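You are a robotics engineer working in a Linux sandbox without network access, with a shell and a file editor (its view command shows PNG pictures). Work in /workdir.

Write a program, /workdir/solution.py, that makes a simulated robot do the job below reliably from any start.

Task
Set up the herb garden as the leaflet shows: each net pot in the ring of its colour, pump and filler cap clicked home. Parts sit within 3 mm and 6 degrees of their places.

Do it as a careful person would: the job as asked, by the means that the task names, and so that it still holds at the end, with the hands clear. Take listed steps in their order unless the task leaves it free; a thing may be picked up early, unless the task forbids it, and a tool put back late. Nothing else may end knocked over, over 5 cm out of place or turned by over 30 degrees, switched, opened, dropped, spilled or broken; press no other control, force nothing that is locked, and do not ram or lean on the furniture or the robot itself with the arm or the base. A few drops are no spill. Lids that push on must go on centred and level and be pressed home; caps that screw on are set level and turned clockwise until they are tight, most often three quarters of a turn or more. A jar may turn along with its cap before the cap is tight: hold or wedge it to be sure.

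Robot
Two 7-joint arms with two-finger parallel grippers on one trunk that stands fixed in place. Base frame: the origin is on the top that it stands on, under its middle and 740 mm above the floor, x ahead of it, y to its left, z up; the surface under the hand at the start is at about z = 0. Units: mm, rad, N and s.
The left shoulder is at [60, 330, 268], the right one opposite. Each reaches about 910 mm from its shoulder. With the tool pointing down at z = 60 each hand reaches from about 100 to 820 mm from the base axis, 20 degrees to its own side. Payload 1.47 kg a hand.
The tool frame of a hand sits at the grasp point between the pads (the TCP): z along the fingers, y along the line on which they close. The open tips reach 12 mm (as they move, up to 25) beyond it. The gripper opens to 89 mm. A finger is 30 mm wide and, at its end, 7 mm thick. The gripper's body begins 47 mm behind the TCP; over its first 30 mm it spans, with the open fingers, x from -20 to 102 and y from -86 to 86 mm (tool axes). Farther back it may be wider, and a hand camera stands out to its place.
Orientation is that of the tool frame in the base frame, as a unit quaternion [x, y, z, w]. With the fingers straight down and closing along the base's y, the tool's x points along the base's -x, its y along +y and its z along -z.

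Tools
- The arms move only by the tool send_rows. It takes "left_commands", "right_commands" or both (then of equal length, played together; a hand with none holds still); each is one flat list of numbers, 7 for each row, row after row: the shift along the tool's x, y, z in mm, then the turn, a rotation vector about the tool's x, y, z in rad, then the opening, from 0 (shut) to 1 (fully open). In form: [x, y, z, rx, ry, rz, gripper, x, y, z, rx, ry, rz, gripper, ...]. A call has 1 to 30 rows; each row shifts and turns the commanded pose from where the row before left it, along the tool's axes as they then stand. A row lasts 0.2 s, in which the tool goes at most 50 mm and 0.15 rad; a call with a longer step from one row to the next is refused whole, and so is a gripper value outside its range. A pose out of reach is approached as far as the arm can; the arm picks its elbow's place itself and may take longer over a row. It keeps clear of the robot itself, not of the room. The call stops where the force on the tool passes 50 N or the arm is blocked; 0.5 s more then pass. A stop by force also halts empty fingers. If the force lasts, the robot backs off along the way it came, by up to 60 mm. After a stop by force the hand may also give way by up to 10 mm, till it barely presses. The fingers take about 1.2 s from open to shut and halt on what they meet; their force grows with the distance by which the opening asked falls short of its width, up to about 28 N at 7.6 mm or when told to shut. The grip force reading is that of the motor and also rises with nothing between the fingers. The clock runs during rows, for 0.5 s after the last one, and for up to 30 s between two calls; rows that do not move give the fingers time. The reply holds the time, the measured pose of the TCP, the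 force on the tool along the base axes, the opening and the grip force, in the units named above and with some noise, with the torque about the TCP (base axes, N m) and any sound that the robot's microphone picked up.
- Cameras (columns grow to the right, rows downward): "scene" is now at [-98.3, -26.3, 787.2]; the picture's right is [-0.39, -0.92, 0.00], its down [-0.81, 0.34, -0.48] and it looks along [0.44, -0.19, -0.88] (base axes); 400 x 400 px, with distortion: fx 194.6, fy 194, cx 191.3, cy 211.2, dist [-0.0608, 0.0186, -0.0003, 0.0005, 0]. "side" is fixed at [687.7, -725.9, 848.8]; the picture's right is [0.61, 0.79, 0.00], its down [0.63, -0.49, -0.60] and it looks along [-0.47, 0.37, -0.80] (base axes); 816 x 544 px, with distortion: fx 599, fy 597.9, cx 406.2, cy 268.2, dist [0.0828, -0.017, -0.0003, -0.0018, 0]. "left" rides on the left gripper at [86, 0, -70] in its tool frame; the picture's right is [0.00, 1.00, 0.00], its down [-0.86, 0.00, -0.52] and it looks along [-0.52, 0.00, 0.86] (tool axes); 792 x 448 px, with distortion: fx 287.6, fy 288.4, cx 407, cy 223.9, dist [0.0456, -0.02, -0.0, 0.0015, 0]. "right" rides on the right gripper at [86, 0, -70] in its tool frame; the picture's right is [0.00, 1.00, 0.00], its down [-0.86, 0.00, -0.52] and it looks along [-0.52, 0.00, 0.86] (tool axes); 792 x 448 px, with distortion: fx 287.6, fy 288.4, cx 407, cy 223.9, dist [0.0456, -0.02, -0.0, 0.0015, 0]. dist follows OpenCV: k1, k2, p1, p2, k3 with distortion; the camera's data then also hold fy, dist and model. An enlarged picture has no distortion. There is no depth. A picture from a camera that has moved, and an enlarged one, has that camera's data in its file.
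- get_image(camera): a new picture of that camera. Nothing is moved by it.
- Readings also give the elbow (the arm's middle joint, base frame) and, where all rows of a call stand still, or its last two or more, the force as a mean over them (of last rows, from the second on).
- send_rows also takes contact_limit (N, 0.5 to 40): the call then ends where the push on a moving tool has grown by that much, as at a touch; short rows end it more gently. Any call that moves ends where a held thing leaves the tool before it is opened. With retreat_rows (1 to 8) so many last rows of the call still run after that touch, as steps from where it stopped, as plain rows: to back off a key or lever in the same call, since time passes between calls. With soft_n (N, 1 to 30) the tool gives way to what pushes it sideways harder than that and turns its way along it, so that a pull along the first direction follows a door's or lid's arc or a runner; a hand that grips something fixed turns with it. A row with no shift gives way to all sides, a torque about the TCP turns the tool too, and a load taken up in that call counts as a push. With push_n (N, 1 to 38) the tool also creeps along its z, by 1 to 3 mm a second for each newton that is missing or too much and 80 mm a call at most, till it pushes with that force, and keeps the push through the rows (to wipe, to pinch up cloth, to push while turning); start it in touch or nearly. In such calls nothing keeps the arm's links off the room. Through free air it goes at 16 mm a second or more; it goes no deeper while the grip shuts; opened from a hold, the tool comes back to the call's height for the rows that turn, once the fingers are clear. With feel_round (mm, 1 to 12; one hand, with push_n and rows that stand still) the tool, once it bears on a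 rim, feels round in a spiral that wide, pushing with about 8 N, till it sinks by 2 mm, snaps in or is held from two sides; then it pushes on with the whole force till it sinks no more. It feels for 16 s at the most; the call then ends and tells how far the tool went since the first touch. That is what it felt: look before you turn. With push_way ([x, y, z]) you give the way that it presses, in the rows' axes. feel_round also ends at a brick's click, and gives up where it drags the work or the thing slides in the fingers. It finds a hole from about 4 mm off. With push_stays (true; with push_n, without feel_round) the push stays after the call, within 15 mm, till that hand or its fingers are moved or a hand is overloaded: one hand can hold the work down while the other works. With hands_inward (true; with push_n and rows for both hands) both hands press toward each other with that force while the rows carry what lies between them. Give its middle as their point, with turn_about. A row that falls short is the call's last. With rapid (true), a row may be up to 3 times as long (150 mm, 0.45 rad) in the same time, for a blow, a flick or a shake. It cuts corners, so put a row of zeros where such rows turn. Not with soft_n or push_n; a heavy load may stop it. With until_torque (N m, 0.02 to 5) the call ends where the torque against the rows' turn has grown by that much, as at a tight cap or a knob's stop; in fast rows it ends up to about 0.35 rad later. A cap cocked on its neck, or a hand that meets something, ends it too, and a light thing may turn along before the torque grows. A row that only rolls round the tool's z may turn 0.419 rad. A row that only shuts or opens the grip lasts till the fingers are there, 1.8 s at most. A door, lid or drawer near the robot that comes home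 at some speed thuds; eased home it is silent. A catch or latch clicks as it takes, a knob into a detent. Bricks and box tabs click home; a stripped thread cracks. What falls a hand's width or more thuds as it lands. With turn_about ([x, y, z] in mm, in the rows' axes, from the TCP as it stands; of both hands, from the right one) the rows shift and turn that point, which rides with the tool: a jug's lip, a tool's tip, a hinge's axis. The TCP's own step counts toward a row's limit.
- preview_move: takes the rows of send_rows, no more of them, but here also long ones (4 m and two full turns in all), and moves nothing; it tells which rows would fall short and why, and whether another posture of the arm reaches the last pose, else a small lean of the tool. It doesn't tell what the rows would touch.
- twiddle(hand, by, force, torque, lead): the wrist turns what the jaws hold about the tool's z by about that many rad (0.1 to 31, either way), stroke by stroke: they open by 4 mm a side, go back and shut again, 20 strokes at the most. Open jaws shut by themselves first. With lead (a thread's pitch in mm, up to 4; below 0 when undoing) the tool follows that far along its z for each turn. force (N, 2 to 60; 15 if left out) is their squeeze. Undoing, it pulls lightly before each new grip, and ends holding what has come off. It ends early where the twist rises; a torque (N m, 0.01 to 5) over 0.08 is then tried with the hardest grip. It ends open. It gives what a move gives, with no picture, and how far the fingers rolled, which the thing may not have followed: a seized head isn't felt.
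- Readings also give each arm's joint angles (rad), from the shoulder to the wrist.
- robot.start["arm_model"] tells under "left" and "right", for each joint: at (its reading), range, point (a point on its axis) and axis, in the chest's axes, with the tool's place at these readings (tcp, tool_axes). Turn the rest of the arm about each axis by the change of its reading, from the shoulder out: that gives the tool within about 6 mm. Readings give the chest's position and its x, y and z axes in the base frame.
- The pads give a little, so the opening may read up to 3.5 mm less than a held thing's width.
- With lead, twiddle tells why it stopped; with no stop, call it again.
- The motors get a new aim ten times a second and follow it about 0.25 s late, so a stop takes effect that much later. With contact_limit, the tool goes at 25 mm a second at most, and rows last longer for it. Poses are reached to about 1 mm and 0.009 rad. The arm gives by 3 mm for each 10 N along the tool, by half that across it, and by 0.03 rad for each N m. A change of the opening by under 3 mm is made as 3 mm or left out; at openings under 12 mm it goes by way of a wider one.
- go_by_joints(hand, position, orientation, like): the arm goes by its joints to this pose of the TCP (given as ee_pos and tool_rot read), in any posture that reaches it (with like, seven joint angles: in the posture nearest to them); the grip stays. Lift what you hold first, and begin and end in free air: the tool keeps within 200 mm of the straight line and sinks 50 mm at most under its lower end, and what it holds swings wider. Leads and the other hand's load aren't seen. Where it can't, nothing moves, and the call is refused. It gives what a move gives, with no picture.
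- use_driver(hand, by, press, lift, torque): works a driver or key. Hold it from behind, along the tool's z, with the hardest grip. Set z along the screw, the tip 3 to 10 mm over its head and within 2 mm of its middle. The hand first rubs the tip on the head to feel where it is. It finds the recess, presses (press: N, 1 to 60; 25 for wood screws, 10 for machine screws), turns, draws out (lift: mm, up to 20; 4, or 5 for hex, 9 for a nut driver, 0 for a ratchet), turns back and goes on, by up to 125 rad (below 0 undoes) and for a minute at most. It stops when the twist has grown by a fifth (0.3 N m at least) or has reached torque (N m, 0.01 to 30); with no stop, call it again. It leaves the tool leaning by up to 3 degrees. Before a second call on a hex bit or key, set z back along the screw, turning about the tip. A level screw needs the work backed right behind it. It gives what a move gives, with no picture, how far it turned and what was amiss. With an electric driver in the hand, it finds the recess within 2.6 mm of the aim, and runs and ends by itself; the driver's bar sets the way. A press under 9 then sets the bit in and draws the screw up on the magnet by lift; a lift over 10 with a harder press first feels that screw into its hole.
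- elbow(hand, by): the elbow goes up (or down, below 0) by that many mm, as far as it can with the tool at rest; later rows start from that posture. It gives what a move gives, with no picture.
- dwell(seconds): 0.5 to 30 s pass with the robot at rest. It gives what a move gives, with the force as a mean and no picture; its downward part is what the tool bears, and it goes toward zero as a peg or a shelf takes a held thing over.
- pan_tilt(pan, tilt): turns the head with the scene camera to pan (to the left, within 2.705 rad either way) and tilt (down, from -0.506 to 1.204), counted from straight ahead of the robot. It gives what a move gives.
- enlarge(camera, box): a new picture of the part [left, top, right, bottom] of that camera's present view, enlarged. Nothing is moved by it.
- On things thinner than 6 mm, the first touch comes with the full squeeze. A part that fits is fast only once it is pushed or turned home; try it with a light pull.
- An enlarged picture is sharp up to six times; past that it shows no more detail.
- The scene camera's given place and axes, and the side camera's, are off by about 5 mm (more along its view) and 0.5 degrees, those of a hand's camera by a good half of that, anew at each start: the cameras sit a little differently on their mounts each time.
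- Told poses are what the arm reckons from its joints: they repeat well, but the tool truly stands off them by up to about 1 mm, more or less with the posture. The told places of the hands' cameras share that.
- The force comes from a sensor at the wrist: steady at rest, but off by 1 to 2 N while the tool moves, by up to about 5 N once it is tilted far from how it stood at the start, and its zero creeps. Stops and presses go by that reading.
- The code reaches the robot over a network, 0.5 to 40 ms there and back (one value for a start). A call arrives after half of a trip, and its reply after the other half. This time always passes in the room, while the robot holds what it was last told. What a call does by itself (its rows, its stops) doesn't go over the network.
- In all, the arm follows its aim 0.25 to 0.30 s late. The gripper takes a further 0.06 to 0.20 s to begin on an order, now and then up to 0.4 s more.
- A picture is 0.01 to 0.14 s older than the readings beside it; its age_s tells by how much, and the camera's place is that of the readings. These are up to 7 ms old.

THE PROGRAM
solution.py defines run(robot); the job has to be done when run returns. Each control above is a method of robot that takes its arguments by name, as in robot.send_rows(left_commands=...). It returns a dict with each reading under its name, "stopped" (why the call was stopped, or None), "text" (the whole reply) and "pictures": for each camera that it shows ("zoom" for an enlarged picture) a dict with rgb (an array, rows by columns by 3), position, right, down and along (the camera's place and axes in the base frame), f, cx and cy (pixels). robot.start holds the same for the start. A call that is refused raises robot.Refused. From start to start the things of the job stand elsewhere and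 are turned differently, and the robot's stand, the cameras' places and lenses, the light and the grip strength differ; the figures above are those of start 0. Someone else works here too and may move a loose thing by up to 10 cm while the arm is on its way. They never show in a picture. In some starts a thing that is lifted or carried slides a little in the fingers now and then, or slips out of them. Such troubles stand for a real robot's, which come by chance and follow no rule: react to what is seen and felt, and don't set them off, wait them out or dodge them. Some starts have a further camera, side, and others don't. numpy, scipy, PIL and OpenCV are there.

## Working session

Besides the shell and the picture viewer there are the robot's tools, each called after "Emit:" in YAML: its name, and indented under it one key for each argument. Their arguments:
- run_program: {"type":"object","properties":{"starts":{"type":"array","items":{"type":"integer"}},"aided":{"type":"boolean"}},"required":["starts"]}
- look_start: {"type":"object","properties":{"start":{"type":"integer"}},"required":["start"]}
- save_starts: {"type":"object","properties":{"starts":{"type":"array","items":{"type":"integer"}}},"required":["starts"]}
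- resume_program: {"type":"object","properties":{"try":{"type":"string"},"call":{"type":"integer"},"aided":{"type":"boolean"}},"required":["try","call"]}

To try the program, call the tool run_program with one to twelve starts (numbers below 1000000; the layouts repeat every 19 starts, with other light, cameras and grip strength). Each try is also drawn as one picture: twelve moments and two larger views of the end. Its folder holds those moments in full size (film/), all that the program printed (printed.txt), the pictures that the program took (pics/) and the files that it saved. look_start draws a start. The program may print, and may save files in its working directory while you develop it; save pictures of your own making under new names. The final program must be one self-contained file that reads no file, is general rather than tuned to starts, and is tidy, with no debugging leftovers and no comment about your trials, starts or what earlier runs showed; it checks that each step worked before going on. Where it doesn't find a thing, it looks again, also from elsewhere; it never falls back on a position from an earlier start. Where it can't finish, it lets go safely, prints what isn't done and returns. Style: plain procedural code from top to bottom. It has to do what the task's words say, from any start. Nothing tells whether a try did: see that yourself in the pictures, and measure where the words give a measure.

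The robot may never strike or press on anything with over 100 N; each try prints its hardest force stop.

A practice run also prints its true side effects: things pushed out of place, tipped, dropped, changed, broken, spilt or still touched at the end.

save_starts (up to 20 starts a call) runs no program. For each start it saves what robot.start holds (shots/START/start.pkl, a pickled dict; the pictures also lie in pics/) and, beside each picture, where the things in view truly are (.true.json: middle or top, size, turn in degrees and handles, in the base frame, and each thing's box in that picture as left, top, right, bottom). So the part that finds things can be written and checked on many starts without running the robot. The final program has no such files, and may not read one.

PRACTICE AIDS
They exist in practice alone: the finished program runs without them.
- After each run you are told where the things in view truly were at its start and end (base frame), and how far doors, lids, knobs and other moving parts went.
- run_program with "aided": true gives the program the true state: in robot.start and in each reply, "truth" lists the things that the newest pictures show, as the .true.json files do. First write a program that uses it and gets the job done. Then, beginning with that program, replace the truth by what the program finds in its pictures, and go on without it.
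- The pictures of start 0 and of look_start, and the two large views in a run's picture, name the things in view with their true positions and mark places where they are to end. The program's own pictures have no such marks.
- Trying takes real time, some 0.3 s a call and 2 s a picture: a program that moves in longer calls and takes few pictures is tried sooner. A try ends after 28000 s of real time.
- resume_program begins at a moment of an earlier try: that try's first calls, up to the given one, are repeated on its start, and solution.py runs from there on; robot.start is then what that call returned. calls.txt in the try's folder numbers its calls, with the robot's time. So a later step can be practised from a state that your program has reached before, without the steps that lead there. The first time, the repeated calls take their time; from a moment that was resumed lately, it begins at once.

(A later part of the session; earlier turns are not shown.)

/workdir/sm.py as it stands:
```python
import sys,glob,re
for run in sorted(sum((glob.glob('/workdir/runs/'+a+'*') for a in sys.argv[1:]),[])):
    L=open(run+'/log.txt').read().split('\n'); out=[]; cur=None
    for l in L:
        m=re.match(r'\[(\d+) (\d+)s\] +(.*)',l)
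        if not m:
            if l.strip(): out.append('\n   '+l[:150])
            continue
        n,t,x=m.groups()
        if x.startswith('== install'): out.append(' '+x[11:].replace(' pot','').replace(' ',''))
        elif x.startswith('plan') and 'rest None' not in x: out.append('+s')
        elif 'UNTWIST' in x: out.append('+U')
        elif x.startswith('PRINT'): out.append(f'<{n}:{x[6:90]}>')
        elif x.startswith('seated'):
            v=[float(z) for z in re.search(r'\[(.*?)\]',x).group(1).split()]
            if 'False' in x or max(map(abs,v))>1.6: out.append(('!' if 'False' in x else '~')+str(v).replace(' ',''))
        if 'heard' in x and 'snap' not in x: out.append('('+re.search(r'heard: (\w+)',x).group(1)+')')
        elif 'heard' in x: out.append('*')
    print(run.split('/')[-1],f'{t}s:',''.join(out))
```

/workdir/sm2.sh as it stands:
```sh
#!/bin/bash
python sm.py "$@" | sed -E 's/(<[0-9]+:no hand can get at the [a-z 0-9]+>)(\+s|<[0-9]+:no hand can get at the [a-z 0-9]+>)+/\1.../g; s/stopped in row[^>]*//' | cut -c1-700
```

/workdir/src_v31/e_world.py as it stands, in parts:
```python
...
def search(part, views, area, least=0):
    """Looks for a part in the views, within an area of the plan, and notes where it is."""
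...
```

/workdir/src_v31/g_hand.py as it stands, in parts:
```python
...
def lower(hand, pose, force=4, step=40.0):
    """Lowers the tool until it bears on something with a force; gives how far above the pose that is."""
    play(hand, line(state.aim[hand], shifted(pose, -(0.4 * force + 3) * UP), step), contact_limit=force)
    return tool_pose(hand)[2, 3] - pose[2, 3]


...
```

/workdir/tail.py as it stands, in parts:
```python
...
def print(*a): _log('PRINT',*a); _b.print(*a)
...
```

Emit:
run_program:
  starts: [56,55,48]
  aided: true

```text
start 56: the program ran to its end; ended at 792 s after 620 calls; force stops 0; side effects: none; picture: runs/041_start56/film.png
truly, at the start (base frame, mm): red level float middle [489.0, -194.0, 43.0], turned -117.0 degrees; planting deck middle [238.0, 420.0, 32.0], turned -105.0 degrees; green net pot middle [227.0, -279.0, 30.0], turned 81.0 degrees; seed plug middle [395.0, -126.0, 35.0], turned -90.0 degrees; clear dome middle [320.0, -126.0, 26.0], turned -90.0 degrees; purple net pot middle [240.0, -126.0, 30.0], turned -90.0 degrees; seed plug middle [406.0, -225.0, 35.0], turned 132.0 degrees; clear dome middle [320.0, -202.0, 26.0], turned -90.0 degrees; yellow net pot middle [213.0, -353.0, 30.0], turned -107.0 degrees; seed plug middle [395.0, -278.0, 35.0], turned -90.0 degrees; clear dome middle [320.0, -278.0, 26.0], turned -90.0 degrees; orange net pot middle [172.0, -182.0, 22.0], turned -72.0 degrees; seed plug middle [302.0, -341.0, 35.0], turned -116.0 degrees; clear dome middle [451.0, -358.0, 26.0], turned -10.0 degrees; lamp post middle [400.0, 272.0, 93.0], turned -105.0 degrees; grow lamp middle [395.0, 462.0, 28.0], turned -90.0 degrees
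truly, at the end (base frame, mm): red level float middle [273.0, 165.0, 43.0], turned -114.0 degrees; planting deck middle [305.0, 66.0, 68.0], turned -90.0 degrees; green net pot middle [323.0, 150.0, 49.0], turned 107.0 degrees; seed plug middle [322.0, 93.0, 57.0], turned -55.0 degrees; clear dome middle [322.0, 150.0, 79.0], turned -90.0 degrees; purple net pot middle [323.0, 94.0, 49.0], turned -80.0 degrees; seed plug middle [324.0, -18.0, 57.0], turned 158.0 degrees; clear dome middle [322.0, 93.0, 79.0], turned -72.0 degrees; yellow net pot middle [323.0, 38.0, 49.0], turned -20.0 degrees; seed plug middle [323.0, 38.0, 57.0], turned -89.0 degrees; clear dome middle [322.0, 38.0, 79.0], turned -38.0 degrees; orange net pot middle [323.0, -18.0, 49.0], turned -36.0 degrees; seed plug middle [323.0, 151.0, 57.0], turned -31.0 degrees; clear dome middle [323.0, -18.0, 79.0], turned 63.0 degrees; lamp post middle [377.0, 66.0, 105.0], turned -90.0 degrees; grow lamp middle [343.0, 66.0, 184.0], turned -90.0 degrees
the fingers met something on the way to the green pot
the fingers met something on the way to the green pot
the left hand did not arrive (out of reach)
the post is not where it was
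The herb garden is set up.

start 55: the program ran to its end; ended at 891 s after 663 calls; force stops 0; side effects: none; picture: runs/041_start55/film.png
truly, at the start (base frame, mm): red level float middle [303.0, -41.0, 43.0], turned 89.0 degrees; planting deck middle [221.0, 475.0, 32.0], turned -90.0 degrees; green net pot middle [119.0, -167.0, 22.0], turned -12.0 degrees; seed plug middle [345.0, -26.0, 35.0], turned -90.0 degrees; clear dome middle [280.0, -100.0, 26.0], turned -16.0 degrees; purple net pot middle [150.0, 243.0, 22.0], turned -102.0 degrees; seed plug middle [371.0, -94.0, 35.0], turned 163.0 degrees; clear dome middle [438.0, -205.0, 26.0], turned 0.0 degrees; yellow net pot middle [163.0, -244.0, 30.0], turned 38.0 degrees; seed plug middle [361.0, -149.0, 35.0], turned 19.0 degrees; clear dome middle [280.0, -189.0, 26.0], turned -1.0 degrees; orange net pot middle [123.0, -84.0, 17.0], turned -118.0 degrees; seed plug middle [404.0, -276.0, 35.0], turned 19.0 degrees; clear dome middle [270.0, -254.0, 26.0], turned -90.0 degrees; lamp post middle [417.0, 376.0, 93.0], turned -90.0 degrees; grow lamp middle [414.0, 503.0, 27.0], turned -141.0 degrees
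truly, at the end (base frame, mm): red level float middle [225.0, 270.0, 43.0], turned 144.0 degrees; planting deck middle [257.0, 170.0, 68.0], turned -90.0 degrees; green net pot middle [276.0, 254.0, 49.0], turned -71.0 degrees; seed plug middle [276.0, 142.0, 57.0], turned -78.0 degrees; clear dome middle [275.0, 141.0, 79.0], turned -9.0 degrees; purple net pot middle [275.0, 198.0, 49.0], turned -134.0 degrees; seed plug middle [275.0, 253.0, 57.0], turned -147.0 degrees; clear dome middle [275.0, 86.0, 79.0], turned 20.0 degrees; yellow net pot middle [275.0, 142.0, 49.0], turned 56.0 degrees; seed plug middle [275.0, 198.0, 57.0], turned 57.0 degrees; clear dome middle [276.0, 254.0, 79.0], turned 24.0 degrees; orange net pot middle [275.0, 86.0, 49.0], turned -177.0 degrees; seed plug middle [275.0, 85.0, 57.0], turned 57.0 degrees; clear dome middle [275.0, 198.0, 79.0], turned -41.0 degrees; lamp post middle [329.0, 171.0, 105.0], turned -90.0 degrees; grow lamp middle [295.0, 171.0, 184.0], turned -90.0 degrees
the left hand did not arrive (out of reach)
the left hand did not arrive (out of reach)
The herb garden is set up.

start 48: the program ran to its end; ended at 948 s after 697 calls; force stops 0; side effects: none; picture: runs/041_start48/film.png
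truly, at the start (base frame, mm): red level float middle [322.0, -67.0, 43.0], turned 170.0 degrees; planting deck middle [198.0, 514.0, 32.0], turned -97.0 degrees; green net pot middle [89.0, -183.0, 22.0], turned 69.0 degrees; seed plug middle [345.0, -26.0, 35.0], turned -90.0 degrees; clear dome middle [270.0, -26.0, 26.0], turned -90.0 degrees; purple net pot middle [180.0, -46.0, 30.0], turned 90.0 degrees; seed plug middle [429.0, -163.0, 35.0], turned -65.0 degrees; clear dome middle [270.0, -102.0, 26.0], turned -90.0 degrees; yellow net pot middle [190.0, -254.0, 30.0], turned -90.0 degrees; seed plug middle [327.0, -154.0, 35.0], turned 69.0 degrees; clear dome middle [270.0, -178.0, 26.0], turned -90.0 degrees; orange net pot middle [135.0, 52.0, 22.0], turned -68.0 degrees; seed plug middle [417.0, -273.0, 35.0], turned -48.0 degrees; clear dome middle [291.0, -282.0, 26.0], turned 78.0 degrees; lamp post middle [379.0, 389.0, 93.0], turned -97.0 degrees; grow lamp middle [407.0, 552.0, 28.0], turned -108.0 degrees
truly, at the end (base frame, mm): red level float middle [225.0, 267.0, 43.0], turned -102.0 degrees; planting deck middle [259.0, 167.0, 68.0], turned -89.0 degrees; green net pot middle [276.0, 251.0, 49.0], turned 34.0 degrees; seed plug middle [279.0, 83.0, 57.0], turned -57.0 degrees; clear dome middle [278.0, 139.0, 79.0], turned -83.0 degrees; purple net pot middle [277.0, 195.0, 49.0], turned 101.0 degrees; seed plug middle [276.0, 250.0, 57.0], turned -14.0 degrees; clear dome middle [276.0, 195.0, 79.0], turned -77.0 degrees; yellow net pot middle [277.0, 139.0, 49.0], turned -81.0 degrees; seed plug middle [277.0, 195.0, 57.0], turned 112.0 degrees; clear dome middle [275.0, 251.0, 79.0], turned -61.0 degrees; orange net pot middle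 [279.0, 84.0, 49.0], turned -59.0 degrees; seed plug middle [277.0, 139.0, 57.0], turned 4.0 degrees; clear dome middle [279.0, 83.0, 79.0], turned 128.0 degrees; lamp post middle [330.0, 167.0, 105.0], turned -89.0 degrees; grow lamp middle [297.0, 167.0, 184.0], turned -89.0 degrees
the float has slipped out
no hand can get at the pump
the right hand did not arrive (out of reach)
the pump is not to be seen between the fingers
the lamp is not where it was
The herb garden is set up.
```

```bash
cd /workdir; grep -n "fingers met" -B7 runs/041_start56/log.txt | cut -c1-420 | head -30; echo; grep -n "did not arrive" -B4 runs/041_start5[56]/log.txt | cut -c1-330 | head -40
```

```text
106-[214 288s]    v43 deck e0.80 m1.80 [305.5, 64.6, 56.5] yaw 0.1 lean 0.2 | err [0.5, -0.3, -0.2] true z [56.0, 79.0] tilt 0
107-[214 288s]   seated deck True [ 0.3 -0.4  0.5] lean 0.4
108-[214 288s] == install green pot
109-[218 296s]  plan green pot [226.5, -279.3, 8.0] yaw -0.0 lean 0.0 -> right w 42 pitch 0.00 polar [174.01, 0.3, 67.07, 0.33, 0.0, -0.0] rest None 2.6s
110-[221 299s]    v44 green pot e0.91 m1.85 [226.3, -279.8, 8.2] yaw -144.2 lean 0.1 | err [-0.7, -0.9, 0.2] true z [8.0, 52.0] tilt 0
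111-[221 299s]    at right [ 226.4 -279.5  137.2] F [0.4, -0.8, 0.1] j [-0.218, -1.304, 0.564, 3.065, 0.55, 1.37, -0.801]
112-[223 301s]    rows {'contact_limit': 5} pos [225.7, -280.3, 107.8] F [0.1, -0.5, 0.3] w 58.4 | right hand out of reach, approached as far as the arm can: row 1 (row 1: the arm would meet the robot's body; short by 20.0 mm and 0.0 rad) right joints allow a turn about the tool's z of: [0.0, -2.443]
113:[224 302s] PRINT the fingers met something on the way to the green pot
114-[226 302s]  plan green pot [226.3, -279.8, 8.2] yaw -144.2 lean 0.1 -> right w 42 pitch 0.00 polar [173.58, 0.29, 67.31, -0.09, 0.0, -0.0] rest None 2.3s
115-[229 307s]    v45 green pot e0.91 m1.88 [226.7, -280.1, 7.9] yaw -168.4 lean 0.4 | err [-0.4, -1.0, -0.1] true z [8.0, 52.0] tilt 0
116-[229 307s]    at right [ 226.4 -279.9  137.2] F [0.6, -0.5, 0.1] j [-0.108, -1.26, 0.449, 3.081, 0.442, 1.314, -0.281]
117-[231 308s]    rows {'contact_limit': 5} pos [226.2, -279.0, 106.7] F [0.1, -0.4, 0.5] w 58.4 | right hand out of reach, approached as far as the arm can: row 1 (row 1: the arm would meet the robot's body; short by 40.0 mm and 0.0 rad) right joints allow a turn about the tool's z of: [0.0, -2.967]
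118:[232 310s] PRINT the fingers met something on the way to the green pot

runs/041_start55/log.txt-41-[107 144s]    v30 tank e0.64 m1.64 [255.6, 169.7, -0.5] yaw 0.2 lean 0.0 
runs/041_start55/log.txt-42-[109 146s]    rows {} pos [223.1, 270.2, 115.0] F [-0.3, -0.1, 0.5] w 6.1 | left hand out of reach, approached as far as the arm can: row 1 (row 1: the arm would meet the robot's body; short by 16.0 mm and 0.0 rad) left joints allow a turn about the tool's z of: [3.142, 0.0]
runs/041_start55/log.txt-43-[110 146s]    rows {} pos [223.2, 270.2, 115.1] F [-0.3, -0.2, 0.3] w 6.1 | left hand out of reach, approached as far as the arm can: row 1 (row 1: the arm would meet the robot's body; short by 16.0 mm and 0.0 rad) left joints allow a turn about the tool's z of: [3.142, 0.0]
runs/041_start55/log.txt-44-[111 147s]    rows {} pos [223.1, 270.3, 115.1] F [-0.4, -0.1, 0.3] w 6.1 | left hand out of reach, approached as far as the arm can: row 1 (row 1: the arm would meet the robot's body; short by 17.0 mm and 0.0 rad) left joints allow a turn about the tool's z of: [3.142, 0.0]
runs/041_start55/log.txt:45:[111 148s] PRINT the left hand did not arrive (out of reach)
--
runs/041_start55/log.txt-55-[131 173s]    v33 tank e0.61 m1.61 [255.2, 170.0, -1.0] yaw 0.1 lean 0.0 
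runs/041_start55/log.txt-56-[133 174s]    rows {} pos [221.9, 270.8, 111.1] F [-0.6, -0.4, -0.2] w 6.1 | left hand out of reach, approached as far as the arm can: row 1 (row 1: the arm would meet the robot's body; short by 14.0 mm and 0.0 rad) left joints allow a turn about the tool's z of: [3.142, -0.175]
runs/041_start55/log.txt-57-[134 175s]    rows {} pos [222.0, 270.9, 109.9] F [-0.4, -0.6, -0.2] w 6.1 | left hand out of reach, approached as far as the arm can: row 1 (row 1: the arm would meet the robot's body; short by 13.0 mm and 0.0 rad) left joints allow a turn about the tool's z of: [3.142, 0.0]
runs/041_start55/log.txt-58-[135 176s]    rows {} pos [222.1, 270.7, 110.0] F [-0.3, -0.7, -0.3] w 6.1 | left hand out of reach, approached as far as the arm can: row 1 (row 1: the arm would meet the robot's body; short by 13.0 mm and 0.0 rad) left joints allow a turn about the tool's z of: [3.142, 0.0]
runs/041_start55/log.txt:59:[135 177s] PRINT the left hand did not arrive (out of reach)
--
runs/041_start56/log.txt-145-[272 361s]   seated purple pot True [ 0.6  0.4 -0.2] lean 0.4
runs/041_start56/log.txt-146-[272 361s] == install yellow pot
runs/041_start56/log.txt-147-[277 370s]  plan yellow pot [212.4, -353.1, 8.0] yaw -0.0 lean 0.0 -> left w 42 pitch 0.00 polar [699.9, -1.35, 67.07, 0.02, 0.0, 0.0] rest None 1.0s
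runs/041_start56/log.txt-148-[280 376s]    rows {} pos [193.8, -271.6, 137.8] F [0.1, 0.0, 0.0] w 58.4 | left hand out of reach, approached as far as the arm can: row 9 (row 9: the arm would meet the other arm; short by 18.0 mm and 0.0 rad) left joints allow a turn about the tool's z of: [0.698, 0.0]
runs/041_start56/log.txt:149:[280 379s]   !! travel the left hand did not arrive (out of reach)
runs/041_start56/log.txt:150:[280 379s] PRINT the left hand did not arrive (out of reach)
```

```bash
cd /workdir; for s in 56 55 48; do ./sm2.sh 041_start$s; done | cut -c1-900; grep -n "tank e" runs/041_start56/log.txt | cut -c1-120 | head -20; grep -n "tank e" runs/041_start48/log.txt | cut -c1-120 | head -12
```

```text
041_start56 792s:  float+U pump+s+s* float?+U deck green<224:the fingers met something on the way to the green pot><232:the fingers met something on the way to the green pot> purple yellow<280:the left hand did not arrive (out of reach)>+s orange plug1+U plug2 plug3 plug4 dome1 dome2 dome3 dome4 cap* post dome1? dome2? dome3? dome4? lamp<587:the post is not where it was> post<620:The herb garden is set up.>
041_start55 891s:  float+U<111:the left hand did not arrive (out of reach)><135:the left hand did not arrive (out of reach)>+U pump+s+U+s* float? deck green purple+s yellow+s orange+s+U plug1 plug2 plug3 plug4 dome1+U dome2 dome3 dome4 cap+U* post+U dome1? dome2? dome3? dome4? lamp<663:The herb garden is set up.>
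041_start48 948s:  float+U<103:the float has slipped out> pump+s+s<147:no hand can get at the pump>...<201:the right hand did not arrive (out of reach)><205:the pump is not to be seen between the fingers>+s* float? deck green+s purple yellow+s orange plug1 plug2 plug3 plug4~[0.2,-1.7,0.2] dome1 dome2 dome3 dome4 cap+U* post+U dome1? dome2? dome3? dome4? lamp<657:the lamp is not where it was><697:The herb garden is set up.>
49:[109 144s]    v30 tank e0.64 m1.64 [306.4, 69.7, -1.1] yaw 0.1 lean 0.0 
51:[116 152s]    v31 tank e0.70 m1.70 [306.1, 69.7, -1.5] yaw 0.0 lean 0.0 
77:[173 228s]    v37 tank e0.61 m1.61 [307.1, 69.5, -0.1] yaw -0.0 lean 0.0 
84:[184 249s]    v38 tank e0.70 m1.70 [304.5, 64.7, -0.3] yaw 0.4 lean 0.0 
90:[191 260s]    v39 tank e0.83 m1.83 [305.2, 65.0, -0.2] yaw 0.5 lean 0.0 
101:[205 279s]    v41 tank e0.90 m1.90 [305.1, 63.5, -1.0] yaw 0.4 lean 0.0 
104:[214 288s]    v43 tank e0.89 m1.89 [305.1, 65.0, -0.2] yaw 0.5 lean 0.0 
124:[245 328s]    v47 tank e0.73 m1.73 [304.7, 64.5, -0.8] yaw 0.4 lean 0.1 
127:[252 336s]    v48 tank e0.71 m1.71 [304.7, 64.5, -1.0] yaw 0.4 lean 0.1 
138:[265 352s]    v50 tank e0.81 m1.81 [304.8, 65.0, -0.6] yaw 0.4 lean 0.0 
141:[272 361s]    v51 tank e0.78 m1.78 [304.9, 64.4, -0.8] yaw 0.5 lean 0.0 
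172:[320 423s]    v55 tank e0.80 m1.80 [304.9, 64.7, -0.5] yaw 0.4 lean 0.1 
175:[327 432s]    v56 tank e0.86 m1.86 [305.0, 64.7, -0.7] yaw 0.4 lean 0.0 
187:[340 446s]    v58 tank e0.92 m1.92 [305.3, 64.9, -0.2] yaw 0.4 lean 0.0 
190:[347 455s]    v59 tank e0.86 m1.86 [305.4, 65.1, 0.0] yaw 0.4 lean 0.0 
202:[363 478s]    v61 tank e0.83 m1.83 [304.9, 64.9, -0.3] yaw 0.4 lean 0.0 
205:[370 488s]    v62 tank e0.80 m1.80 [304.7, 64.8, -0.3] yaw 0.5 lean 0.0 
216:[383 503s]    v64 tank e0.78 m1.78 [304.7, 64.8, -0.4] yaw 0.4 lean 0.0 
219:[390 512s]    v65 tank e0.76 m1.76 [305.2, 64.7, -0.4] yaw 0.4 lean 0.0 
230:[404 530s]    v67 tank e0.83 m1.83 [304.8, 64.9, -0.5] yaw 0.4 lean 0.0 
58:[140 200s]    v37 tank e0.66 m1.66 [257.1, 170.5, -0.6] yaw 0.2 lean 0.0 
60:[147 209s]    v38 tank e0.66 m1.66 [257.2, 170.1, -0.9] yaw 0.1 lean 0.0 
121:[255 366s]    v59 tank e0.72 m1.72 [257.6, 169.8, -0.1] yaw -0.2 lean 0.0 
128:[267 392s]    v60 tank e0.70 m1.70 [258.9, 166.5, 0.1] yaw 0.8 lean 0.0 
133:[272 402s]    v61 tank e0.81 m1.81 [258.8, 166.5, -0.3] yaw 1.0 lean 0.0 
144:[286 420s]    v63 tank e0.86 m1.86 [258.4, 166.4, -0.2] yaw 1.0 lean 0.0 
147:[295 429s]    v65 tank e0.92 m1.92 [258.5, 166.6, 0.1] yaw 1.0 lean 0.0 
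164:[328 476s]    v69 tank e0.81 m1.81 [258.2, 166.5, 0.0] yaw 0.9 lean 0.0 
167:[335 485s]    v70 tank e0.83 m1.83 [258.1, 166.8, -0.1] yaw 0.9 lean 0.0 
178:[348 501s]    v72 tank e0.86 m1.86 [257.9, 165.8, -0.6] yaw 1.0 lean 0.0 
181:[355 510s]    v73 tank e0.81 m1.81 [257.8, 166.2, -0.3] yaw 0.8 lean 0.0 
207:[396 559s]    v77 tank e0.90 m1.90 [258.3, 166.3, -0.7] yaw 0.9 lean 0.1 
```

```bash
cd /workdir; sed -n 72,88p runs/041_start56/log.txt | cut -c1-400; echo; sed -n 117,131p runs/041_start48/log.txt | cut -c1-400
```

```text
[165 216s]    v36 pump e0.79 m1.78 [539.9, -311.0, 0.3] yaw -170.3 lean 0.2 
[165 216s]    at right [ 540.1 -310.4  106.2] F [0.6, -0.5, 0.1] j [-0.721, 0.284, 0.787, 2.161, -0.283, 0.798, 0.073]
[168 221s]    jaws 22.0 -> 31.6 24.7
[172 228s]    joints right [410.6, 1.0, 76.7, -1.0] [-0.827, -0.241, 1.862, 2.438, 0.379, 0.667, 0.674]
[173 228s]    v37 in hand e0.53 d [ 0.1 -0.3  0.4] [4. 4. 0.] 
[173 228s]    v37 tank e0.61 m1.61 [307.1, 69.5, -0.1] yaw -0.0 lean 0.0 
[177 232s]    lower off [0.32 0.23 7.51] F [0.0, -0.3, -0.2] 
[178 232s]    rows {'push_n': 8, 'feel_round': 3} pos [272.8, 14.6, 45.7] F [0.5, 0.9, 0.8] w 31.6 | right joints allow a turn about the tool's z of: [2.793, -3.84] the right tool went since the first touch: [-2.0, -5.8, 0.2] stopped in row 5 (right hand): it sank and bears again, or is held from two sides; the commanded pose is now the measured one
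[179 242s]    lower 14.4 1.5 off [0.5  0.4  1.71] F [-0.5, -0.5, 1.4] 
[180 244s]    lower 25.2 1.5 off [0.   0.6  1.81] F [-0.4, -0.3, 1.3] 
[181 244s]    rows {'contact_limit': 36} pos [273.1, 15.2, 41.2] F [0.8, -0.7, 1.4] w 31.2 | right joints allow a turn about the tool's z of: [2.793, -3.84] heard: snap stopped in row 11 (right hand): the force on the tool changed by as much as was asked; the commanded pose now lies on the row's line, as far along as the tool got
[181 246s]    lower 36 1.5 off [-0.2  -0.4  -2.79] F [0.8, -0.7, 1.4] 
[184 249s]    v38 tank e0.70 m1.70 [304.5, 64.7, -0.3] yaw 0.4 lean 0.0 
[184 249s]    v38 pump e0.58 m1.57 [272.2, 14.8, 7.7] yaw 0.4 lean 0.1 
[184 249s]    v38 pump e0.58 m1.58 [272.1, 14.8, 7.5] yaw -176.9 lean 0.1 
[184 249s]   seated pump True [-0.7  0.3 -0. ] lean 0.1
[184 249s] == install float?

[247 354s]    at right [ 510.1 -220.6  106.3] F [-0.5, 0.1, -1.0] j [-0.456, 0.195, 0.705, 2.238, -0.182, 0.759, 0.218]
[250 359s]    jaws 22.0 -> 32.0 25.5
[254 366s]    joints right [479.6, 1.2, 77.1, -1.2] [0.316, 0.426, 0.932, 2.169, -0.492, 0.773, 1.541]
[255 366s]    v59 in hand e0.60 d [ 0.1 -0.4  0.4] [-0.  2.  0.] 
[255 366s]    v59 tank e0.72 m1.72 [257.6, 169.8, -0.1] yaw -0.2 lean 0.0 
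[259 371s]    lower off [0.22 0.34 7.81] F [-0.4, -0.1, -1.4] 
[260 371s]    rows {'push_n': 8, 'feel_round': 3} pos [227.3, 115.6, 46.0] F [0.1, 0.5, 0.3] w 32.0 | right joints allow a turn about the tool's z of: [1.745, -5.061] the right tool went since the first touch: [2.2, -4.9, 0.3] stopped in row 5 (right hand): it sank and bears again, or is held from two sides; the commanded pose is now the measured one
[261 382s]    lower 14.4 1.5 off [-0.3   0.9   2.21] F [-0.6, -0.3, 0.8] 
[262 384s]    lower 25.2 1.5 off [ 0.3  -0.    2.11] F [-0.8, -1.3, 1.7] 
[263 384s]    rows {'contact_limit': 36} pos [228.0, 116.5, 38.4] F [-2.9, -12.8, 30.4] w 31.5 | right joints allow a turn about the tool's z of: [2.443, -5.061] heard: snap
[263 387s]    lower 36 1.5 off [ 0.7  -0.   -5.39] F [-2.9, -12.8, 30.4] NOSTOP
[267 392s]    v60 tank e0.70 m1.70 [258.9, 166.5, 0.1] yaw 0.8 lean 0.0 
[267 392s]    v60 pump e0.73 m1.73 [227.1, 116.2, 8.3] yaw 0.8 lean 0.4 
[267 392s]    v60 pump e0.73 m1.72 [227.2, 116.1, 8.4] yaw -178.3 lean 0.5 
[267 392s]   seated pump True [-0.6  0.2  0.2] lean 0.4
```

```bash
cd /workdir; python - <<'E'
import glob,re
for f in sorted(glob.glob('runs/039*/log.txt')+glob.glob('runs/041*/log.txt')):
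    L=open(f).read().split('\n'); cur=None; prev=None; out=[]
    for l in L:
        m=re.search(r'== install (.*)',l)
        if m: cur=m.group(1)
        m=re.search(r'tank e\S+ m(\S+) \[(\S+), (\S+), \S+\] yaw (\S+)',l)
        if m and float(m.group(1))>0:
            p=[float(x) for x in m.groups()[1:]]
            if prev and ((p[0]-prev[0])**2+(p[1]-prev[1])**2)**.5>1.8: out.append((cur,round(p[0]-prev[0],1),round(p[1]-prev[1],1),round(p[2]-prev[2],1)))
            prev=p
    print(f.split('/')[1],out, 'feel' , sum('feel_round' in l for l in L))
E
```

```text
039_start38 [] feel 0
039_start39 [] feel 0
039_start40 [] feel 0
039_start41 [('deck', -0.3, -1.8, -0.0)] feel 0
039_start42 [('pump', -2.5, -0.3, -0.5)] feel 1
039_start43 [] feel 0
039_start44 [('deck', 0.3, -1.9, -0.1)] feel 0
039_start45 [] feel 0
039_start46 [] feel 1
039_start47 [] feel 0
041_start48 [('pump', 1.3, -3.3, 1.0)] feel 1
041_start55 [] feel 0
041_start56 [('pump', -2.6, -4.8, 0.4)] feel 1
```

```bash
cd /workdir; python - <<'E'
import glob,re
for kind in ('pump','cap'):
  print(kind)
  for f in sorted(glob.glob('runs/0[234]*/log.txt')):
    L=open(f).read().split('\n'); cur=None; seq=[]; armed=False
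    for l in L:
        m=re.search(r'== install (.*)',l)
        if m: cur=m.group(1)
        if cur!=kind: continue
        if 'tank e' in l: armed=True
        if 'plan ' in l: armed=False
        m=re.search(r'lower( [\d.]+)?(?: \S+)? off \[ *(\S+) +(\S+) +(\S+?) *\]',l)
        if m and armed: seq.append(f"{(m.group(1) or '').strip()[:2]}:{float(m.group(4)):.1f}")
        m=re.search(r'first touch: (\[.*?\])',l)
        if m: seq.append('FEEL'+m.group(1).replace(' ',''))
        if 'heard: snap' in l: seq.append('*')
        if 'heard: pop' in l: seq.append('POP')
    if seq and f>'runs/026': print('  ',f.split('/')[1],' '.join(seq))
E
```

```text
pump
   030_start17 :1.5 14:1.4 25:1.4 * 36:-2.9
   030_start3 :1.8 14:1.8 * 25:0.6
   030_start8 :1.7 14:1.6 25:1.6 * 36:-3.0
   035_start17 :7.4 FEEL[-0.7,-1.0,0.2] 14:1.9 25:2.0 * 36:-7.6
   035_start3 :1.6 14:1.6 * 25:0.3
   035_start8 :1.8 14:1.8 25:1.7 * 36:-8.3
   039_start38 * :0.4
   039_start39 :2.0 14:2.0 * 25:0.5
   039_start40 * :-0.2
   039_start41 :1.8 14:1.7 * 25:0.7
   039_start42 :7.8 FEEL[-3.5,-0.3,0.2] 14:1.6 * 25:0.6
   039_start43 :1.9 14:1.9 * 25:0.5
   039_start44 :1.6 14:1.4 25:1.4 * 36:-2.8
   039_start45 :1.3 14:1.3 * 25:0.5
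   039_start46 :8.4 FEEL[0.0,-0.1,0.5] 14:2.1 * 25:0.3
   039_start47 * :0.4
   041_start48 :7.8 FEEL[2.2,-4.9,0.3] 14:2.2 25:2.1 * 36:-5.4
   041_start55 :1.8 14:1.8 * 25:0.5
   041_start56 :7.5 FEEL[-2.0,-5.8,0.2] 14:1.7 25:1.8 * 36:-2.8
cap
   030_start17 :1.0 14:0.9 * 25:-0.2
   030_start3 :1.8 14:1.8 25:1.7 * 36:-5.4
   030_start8 :1.3 14:1.4 * 25:0.3
   034_start8 :1.4 14:1.4 * 25:0.2
   039_start38 :0.8 14:0.8 * 25:-0.4
   039_start39 :1.8 14:1.8 25:1.6 * 36:-4.0
   039_start40 :1.6 14:1.6 * 25:0.4
   039_start41 :2.1 14:2.1 * 25:0.8
   039_start42 :1.5 14:1.6 * 25:-0.0
   039_start43 :1.0 * 14:-0.3
   039_start44 * :0.4
   039_start45 :0.9 14:0.9 * 25:-0.3
   039_start46 :1.4 14:1.4 25:1.3 * 36:-5.7
   039_start47 * :0.3
   041_start48 :1.6 * 14:0.4
   041_start55 :1.5 * 14:0.8
   041_start56 :1.2 14:1.1 25:1.0 * 36:-3.1
```

```bash
cd /workdir; sed -n 62,118p runs/041_start48/log.txt | grep -v "preview" | cut -c1-300; grep -c preview runs/041_start48/log.txt;  sed -n 62,118p runs/041_start48/log.txt | grep "preview" | cut -c1-170 | head -12
```

```text
[147 209s]    v38 float e0.73 m1.70 [224.9, 270.5, 6.4] yaw -180.0 lean 0.3 | err [-0.3, -0.5, -1.6] true z [8.0, 78.0] tilt 0
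[147 209s]   seated float True [-0.2  0.4 -0.1] lean 0.2
[147 209s] == install pump
[147 209s]  plan pump [316.4, 192.9, 16.0] yaw -85.0 lean 88.7 -> NONE 2.8s
[147 209s]  plan pump [316.4, 192.9, 16.0] yaw -85.0 lean 88.7 -> NONE 2.4s
[147 209s] PRINT no hand can get at the pump
[149 218s]    joints left [330.3, -0.7, 336.5, -0.9] [2.098, -1.012, -0.817, 2.136, -0.684, 1.778, -0.129]
[152 220s]    joints left [350.6, -0.5, 336.5, -0.0] [1.85, -0.829, -0.843, 2.103, -0.586, 1.653, 0.602]
[156 223s]    v41 pump e0.74 m1.64 [415.4, -26.4, 8.4] yaw 80.0 lean 0.5 
[156 223s]    v41 pump e0.64 m1.53 [416.6, -11.3, 34.7] yaw 78.9 lean 120.9 
[156 223s]    v41 pump e0.32 m0.00 [414.8, -32.6, 22.1] yaw 79.4 lean 56.0 
[156 223s]    v41 pump e0.77 m1.63 [415.9, -21.8, 38.9] yaw 80.0 lean 173.6 
[156 223s]    v41 pump e0.73 m1.64 [415.3, -27.7, 6.3] yaw 0.0 lean 0.1 
[156 223s]    v41 pump e0.52 m1.39 [414.1, -39.2, 17.4] yaw 79.2 lean 72.9 
[156 223s]    v41 pump e0.65 m1.55 [416.5, -12.4, 32.4] yaw 80.6 lean 119.1 
[156 223s]    v41 pump e0.65 m1.55 [415.5, -16.0, 20.5] yaw 94.0 lean 102.1 
[156 223s]  search pump [415.3, -27.7, 8.0] yaw -0.0 lean 0.0 4.4s
[160 236s]    joints right [467.6, 0.7, 203.1, -1.0] [-0.55, 0.073, 1.274, 2.089, -0.082, 1.035, 1.054]
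[163 238s]    joints right [468.9, 0.7, 203.1, 0.0] [-0.698, 0.162, 1.452, 2.086, -0.185, 1.045, 0.14]
[166 240s]    joints right [467.9, 0.7, 203.1, 1.0] [-0.74, 0.394, 1.58, 2.073, -0.442, 1.112, -0.66]
[167 240s]  search pump [414.9, -25.9, 40.0] yaw -120.0 lean 180.0 3.1s
[169 240s]  plan pump [414.9, -25.9, 40.0] yaw -120.0 lean 180.0 -> right w 32 pitch 2.40 polar [475.43, 0.74, 45.66, 1.03, -0.64, 0.38] rest [514.2, -239.6, 16.0] yaw -77.9 lean 90.0 3.7s
[172 251s]    v45 pump e0.66 m1.51 [414.8, -23.2, 36.5] yaw 101.4 lean 178.3 
[172 251s]    at right [401.9  36.6  97.5] F [-0.4, 0.4, -0.7] j [0.525, 0.848, 0.75, 1.456, -0.869, 1.784, -0.337]
[175 256s]    jaws 22.0 -> 31.3 22.5
[178 264s]    joints right [463.0, 0.2, 62.4, 1.6] [-1.203, 0.986, 1.162, 2.103, -0.134, 0.871, -1.803]
[179 264s]    v46 in hand e0.43 d [ 0.1 -0.4 -0.5] [ 1. 19. -0.] 
[181 266s]    lower off [-0.22  0.61  1.82] F [0.1, 1.0, -0.5] 
[188 269s]  plan pump [513.9, -238.9, 16.0] yaw -42.8 lean 89.8 -> right w 32 pitch 1.10 polar [463.4, 0.26, 37.42, 1.53, -0.47, 0.02] rest [540.0, -250.0, 0.0] yaw -90.0 lean 0.0 2.7s
[190 275s]    joints right [465.9, 0.3, 99.9, 1.5] [-0.286, 0.407, 0.866, 2.08, -0.836, 1.152, -0.717]
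[191 275s]    v47 pump e0.43 m1.42 [514.1, -237.2, 16.4] yaw -77.4 lean 90.0 
[191 275s]    at right [ 501.2 -180.7   99.9] F [-0.2, 0.0, -0.5] j [-0.286, 0.407, 0.866, 2.08, -0.836, 1.152, -0.717]
[194 280s]    jaws 22.0 -> 31.3 22.9
[197 286s]    joints right [484.2, 0.1, 57.1, 1.4] [-1.33, 1.23, 1.157, 2.051, -0.051, 0.836, -1.862]
[198 286s]    v48 in hand e0.43 d [-0.8  0.1  0.5] [12. 11.  7.] 
[201 289s] PRINT the right hand did not arrive (out of reach)
[205 294s]   !! measure_held the pump is not to be seen between the fingers
[205 294s] PRINT the pump is not to be seen between the fingers
[206 297s]    lower off [2.000e-01 7.000e-02 2.702e+02] F [-0.4, -0.3, 0.3] 
[213 308s]    joints right [513.8, 0.2, 336.8, 0.0] [-0.565, 0.188, 0.908, 1.576, -0.148, 1.449, 0.105]
[216 310s]    joints right [492.6, 0.3, 336.8, 0.9] [-0.616, 0.084, 0.993, 1.67, -0.072, 1.426, -0.862]
[217 310s]  search pump [508.7, -208.0, 16.0] yaw -80.2 lean 90.0 4.0s
[219 318s]    joints right [465.2, 0.2, 191.1, -1.0] [-0.595, 0.037, 0.817, 2.119, -0.028, 1.0, 1.012]
[222 320s]    joints right [466.5, 0.2, 191.1, 0.0] [-0.585, 0.038, 0.813, 2.117, -0.03, 0.997, 0.026]
[225 323s]    joints right [465.5, 0.2, 191.1, 1.0] [-0.578, 0.037, 0.812, 2.119, -0.03, 1.0, -0.972]
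[226 323s]  search pump [508.4, -207.5, 16.0] yaw 2.2 lean 90.0 3.2s
[228 323s]  plan pump [508.4, -207.5, 16.0] yaw 2.2 lean 90.0 -> right w 32 pitch 0.95 polar [463.84, 0.21, 35.5, -1.58, 0.62, -0.01] rest [510.0, -220.0, 0.0] yaw -90.0 lean 0.0 0.4s
[231 332s]    v56 pump e0.71 m1.64 [507.9, -207.7, 16.4] yaw -78.3 lean 90.2 
[231 332s]    at right [ 522.2 -273.    93.8] F [-0.9, -0.4, -0.8] j [-0.618, 0.374, 0.534, 2.098, 0.489, 0.972, 0.944]
[234 337s]    jaws 22.0 -> 31.5 23.2
[237 344s]    joints right [458.8, 0.2, 56.1, 1.4] [-1.244, 0.908, 1.108, 2.25, 0.22, 0.672, -1.995]
[238 344s]    v57 in hand e0.89 d [-0.  -0.6 -0.1] [-1.  3. -0.] 
[240 346s]    lower off [ 0.2  -0.47  0.73] F [-0.7, -0.1, 0.4] 
[244 350s]  plan pump [510.2, -220.5, 0.0] yaw -90.1 lean 0.0 -> right w 32 pitch 0.00 polar [463.38, 0.24, 35.95, -0.08, 0.0, 0.0] rest None 1.0s
[247 354s]    v58 pump e0.83 m1.78 [511.1, -220.1, 0.8] yaw -171.2 lean 0.2 
[247 354s]    at right [ 510.1 -220.6  106.3] F [-0.5, 0.1, -1.0] j [-0.456, 0.195, 0.705, 2.238, -0.182, 0.759, 0.218]
[250 359s]    jaws 22.0 -> 32.0 25.5
8
```

```bash
cd /workdir; sed -n '/install pump/,/install float?/p' runs/039_start43/log.txt | cut -c1-260; sed -n '/== install lamp/,$p' runs/041_start56/log.txt | cut -c1-220 | head -8;  sed -n '/== install lamp/,$p' runs/041_start48/log.txt | cut -c1-220 | head -8
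```

```text
[140 195s] == install pump
[140 195s]  plan pump [323.4, 172.2, 2.5] yaw -0.2 lean 9.0 -> NONE 3.9s
[140 195s]  plan pump [323.4, 172.2, 2.5] yaw -0.2 lean 9.0 -> NONE 3.2s
[140 195s] PRINT no hand can get at the pump
[142 206s]    joints left [336.7, -0.7, 336.7, -0.9] [2.101, -1.016, -0.831, 2.122, -0.698, 1.784, -0.131]
[145 209s]    joints left [356.2, -0.5, 336.7, -0.0] [1.857, -0.827, -0.866, 2.086, -0.597, 1.658, 0.595]
[149 211s]    v36 pump e0.77 m1.70 [415.1, -26.0, 8.5] yaw 80.0 lean 0.3 
[149 211s]    v36 pump e0.64 m1.57 [416.5, -11.5, 33.5] yaw 79.0 lean 119.4 
[149 211s]    v36 pump e0.36 m0.00 [414.3, -32.6, 22.1] yaw 79.3 lean 58.2 
[149 211s]    v36 pump e0.76 m1.67 [415.5, -22.5, 38.0] yaw 80.0 lean 175.1 
[149 211s]  search pump [415.1, -25.9, 8.0] yaw 80.0 lean 0.0 5.5s
[153 225s]    joints right [468.9, 0.7, 203.1, -1.0] [-0.559, 0.105, 1.295, 2.08, -0.115, 1.037, 1.087]
[156 228s]    joints right [468.8, 0.7, 203.1, -0.0] [-0.7, 0.19, 1.468, 2.084, -0.216, 1.049, 0.166]
[159 230s]    joints right [467.5, 0.7, 203.1, 1.0] [-0.731, 0.445, 1.587, 2.068, -0.49, 1.133, -0.625]
[160 230s]  search pump [414.2, -25.5, 8.0] yaw 0.0 lean 0.0 3.1s
[162 230s]  plan pump [414.2, -25.5, 8.0] yaw 0.0 lean 0.0 -> right w 32 pitch 0.00 polar [467.1, 0.71, 43.95, 0.08, -0.0, -0.0] rest None 2.2s
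[164 238s]    joints right [467.1, 0.7, 114.0, 0.1] [-0.4, 0.36, 1.152, 2.194, -0.435, 0.848, 0.232]
[165 238s]    v40 pump e0.83 m1.79 [414.7, -25.6, 8.5] yaw -134.5 lean 0.1 
[168 243s]    jaws 22.0 -> 32.0 23.2
[172 248s]    joints right [478.4, 1.2, 77.5, -1.2] [0.302, 0.426, 0.946, 2.173, -0.499, 0.777, 1.506]
[173 248s]    v41 in hand e0.81 d [-0.2  0.3  0. ] [ 3. -3.  0.] 
[173 248s]    v41 tank e0.68 m1.68 [257.5, 169.7, -0.1] yaw -0.4 lean 0.0 
[177 253s]    lower off [-0.08  0.26  1.89] F [0.0, -0.2, 0.9] 
[178 255s]    lower 14.4 1.5 off [-0.    0.1   1.89] F [0.2, -0.6, 1.2] 
[179 255s]    rows {'contact_limit': 25.2} pos [225.2, 120.0, 44.0] F [0.4, -0.6, -1.8] w 32.0 | right joints allow a turn about the tool's z of: [1.745, -5.061] heard: snap stopped in row 8 (right hand): the force on the tool changed by as much as was asked; 
[179 257s]    lower 25.2 1.5 off [-0.1  -0.1   0.49] F [0.4, -0.6, -1.8] 
[182 260s]    v42 tank e0.66 m1.66 [257.0, 169.2, -0.3] yaw -0.2 lean 0.0 
[182 260s]    v42 pump e0.69 m1.68 [224.4, 119.5, 7.9] yaw -0.2 lean 0.1 
[182 260s]    v42 pump e0.70 m1.69 [224.5, 119.5, 8.1] yaw -176.9 lean 0.1 
[182 260s]   seated pump True [-0.5  0.2  0.1] lean 0.1
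[182 260s] == install float?
[572 732s] == install lamp
[576 737s]  plan lamp [426.4, 464.6, 45.8] yaw 0.1 lean 6.7 -> left w 24.6 pitch 0.00 polar [376.16, 0.37, 62.13, -0.37, -0.11, 0.05] rest None 0.5s
[579 740s]    v95 lamp e0.68 m1.44 [426.0, 464.6, 48.0] yaw 0.3 lean 6.8 | err [0.1, 0.3, -0.1] true z [-4.0, 60.0] tilt 6
[579 740s]    at left [410.  474.4 131.7] F [-0.4, 0.5, 0.8] j [-0.042, -0.134, -0.396, 2.471, 0.068, 0.846, -0.475]
[582 745s]    jaws 14.6 -> 24.8 26.1
[587 750s]    v96 in hand e0.61 d [-0.3  0.  -0.3] [ 3. -3. -1.] | err [-0.3, 0.1, 0.9] true z [213.0, 252.0] tilt 1
[587 750s]    v96 tank e0.89 m1.89 [305.3, 65.1, 0.0] yaw 0.5 lean 0.0 
[587 750s]    v96 post e0.38 m0.00 [377.9, 65.8, 20.0] yaw 0.4 lean 0.2 | err [0.6, -0.3, 0.0] true z [20.0, 190.0] tilt 0
[652 883s] == install lamp
[654 883s]  plan lamp [438.1, 544.2, 45.4] yaw -17.7 lean 4.0 -> left w 24.6 pitch 0.00 polar [424.56, 0.54, 56.91, -0.85, -0.03, 0.06] rest None 0.6s
[657 890s]    v117 lamp e0.35 m0.00 [438.6, 548.8, 46.7] yaw -19.3 lean 9.9 | err [1.0, 1.1, -0.4] true z [-23.0, 80.0] tilt 16
[657 890s]    at left [426.2 554.2 126.3] F [-0.1, 0.6, -0.6] j [0.216, 0.072, -0.785, 2.281, 0.106, 0.873, -0.951]
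[657 890s] PRINT the lamp is not where it was
[666 897s]    v120 lamp e0.24 m0.00 [688.4, 431.2, 96.9] yaw 73.5 lean 21.7 | err [276.9, -146.3, 40.1] true z [-23.0, 80.0] tilt 16
[666 897s]  search lamp [438.8, 552.7, 47.4] yaw -13.1 lean 16.2 9.1s
[668 910s]    joints left [415.4, 0.6, 202.0, -1.0] [0.354, -0.229, -0.876, 2.272, -0.204, 1.031, -0.829]
```

```bash
cd /workdir; cat dims.py | head -40; cat t19b.py; python - <<'E'
import cv2,numpy as np
a=cv2.imread('runs/041_start56/o096.jpg'); b=cv2.imread('runs/039_start41/o095.jpg')
cv2.imwrite('pics/a.png',np.hstack([a,b]))
E
```

```text
exec(open('/workdir/dev.py').read())
def lv(run,n):
    run=glob.glob('/workdir/runs/'+run+'*')[0]
    D=pickle.load(open(f'{run}/v{n:03d}.pkl','rb')); v=D['view']
    v['smooth']=cv2.GaussianBlur(v['rgb'].astype(np.float32),(0,0),0.8)
    state.mount=D['mount']; state.white=D['white']
    F={f.split('_')[-1][:-4]:pickle.load(open(f,'rb'))[1] for f in glob.glob(f'{run}/f{n:03d}_*.pkl')}
    return v,F,D
def strength(kind,pose,v,blockers=()):
    e=edges_in_view(kind,pose,v,blockers)
    if not e: return 0,0
    s=edge_strengths(v,e,0)[:,0]
    return (s/(s+4)).sum(),len(s)
def crop(v,objs,centre,size=120,s=4,blockers=()):
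    u=project(v,np.array([centre],float))[0]; im=draw(v,objs,s,blockers)
    x0=int(np.clip(u[0]-size,0,792-2*size))*s; y0=int(np.clip(u[1]-size*.75,0,447-1.5*size))*s
    return im[y0:y0+int(1.5*size*s),x0:x0+2*size*s]
def snap(run,n=None):
    run=glob.glob('/workdir/runs/'+run+'*')[0]
    f=sorted(glob.glob(run+'/s[0-9]*.pkl'))[-1] if n is None else f'{run}/s{n:04d}.pkl'
    S=pickle.load(open(f,'rb')); vars(state).update(S); return S['_name']
exec(open('dims.py').read())
import sys
run,sn,name=sys.argv[1],int(sys.argv[2]),sys.argv[3]; ns=[int(x) for x in sys.argv[4:]]
snap(run,sn); 
V=[lv(run,n) for n in ns]; D=V[0][2]; V=[v[0] for v in V]
part=state.parts[name]; spot=np.mean([camera(v)[:3,3]+400*camera(v)[:3,:3]@unit(np.array([0,-0.2,1])) for v in V],0); print(spot)
part.pose=frame(spot); lose(part)
area = state.table * (np.hypot(PLAN_X[:, None] - spot[0], PLAN_Y - spot[1]) < 220)
_m=measure; R=[]
def measure(*a,**k):
    r=_m(*a,**k); R.append((a[3],r)); return r
t=time.time(); search(part,V,area); print(time.time()-t,len(R))
if part.kind=='dome': R=[r for r in R if r[0]==(2,2,0.2)]
for sh,(s,p) in sorted(R,key=lambda r:-r[1][0])[:6]: print(round(s,2),middle(part.kind,p).round(1),'lean %.2f'%lean(p))
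if part.pose is not None: print('chosen',middle(part.kind,part.pose).round(1),lean(part.pose))
```

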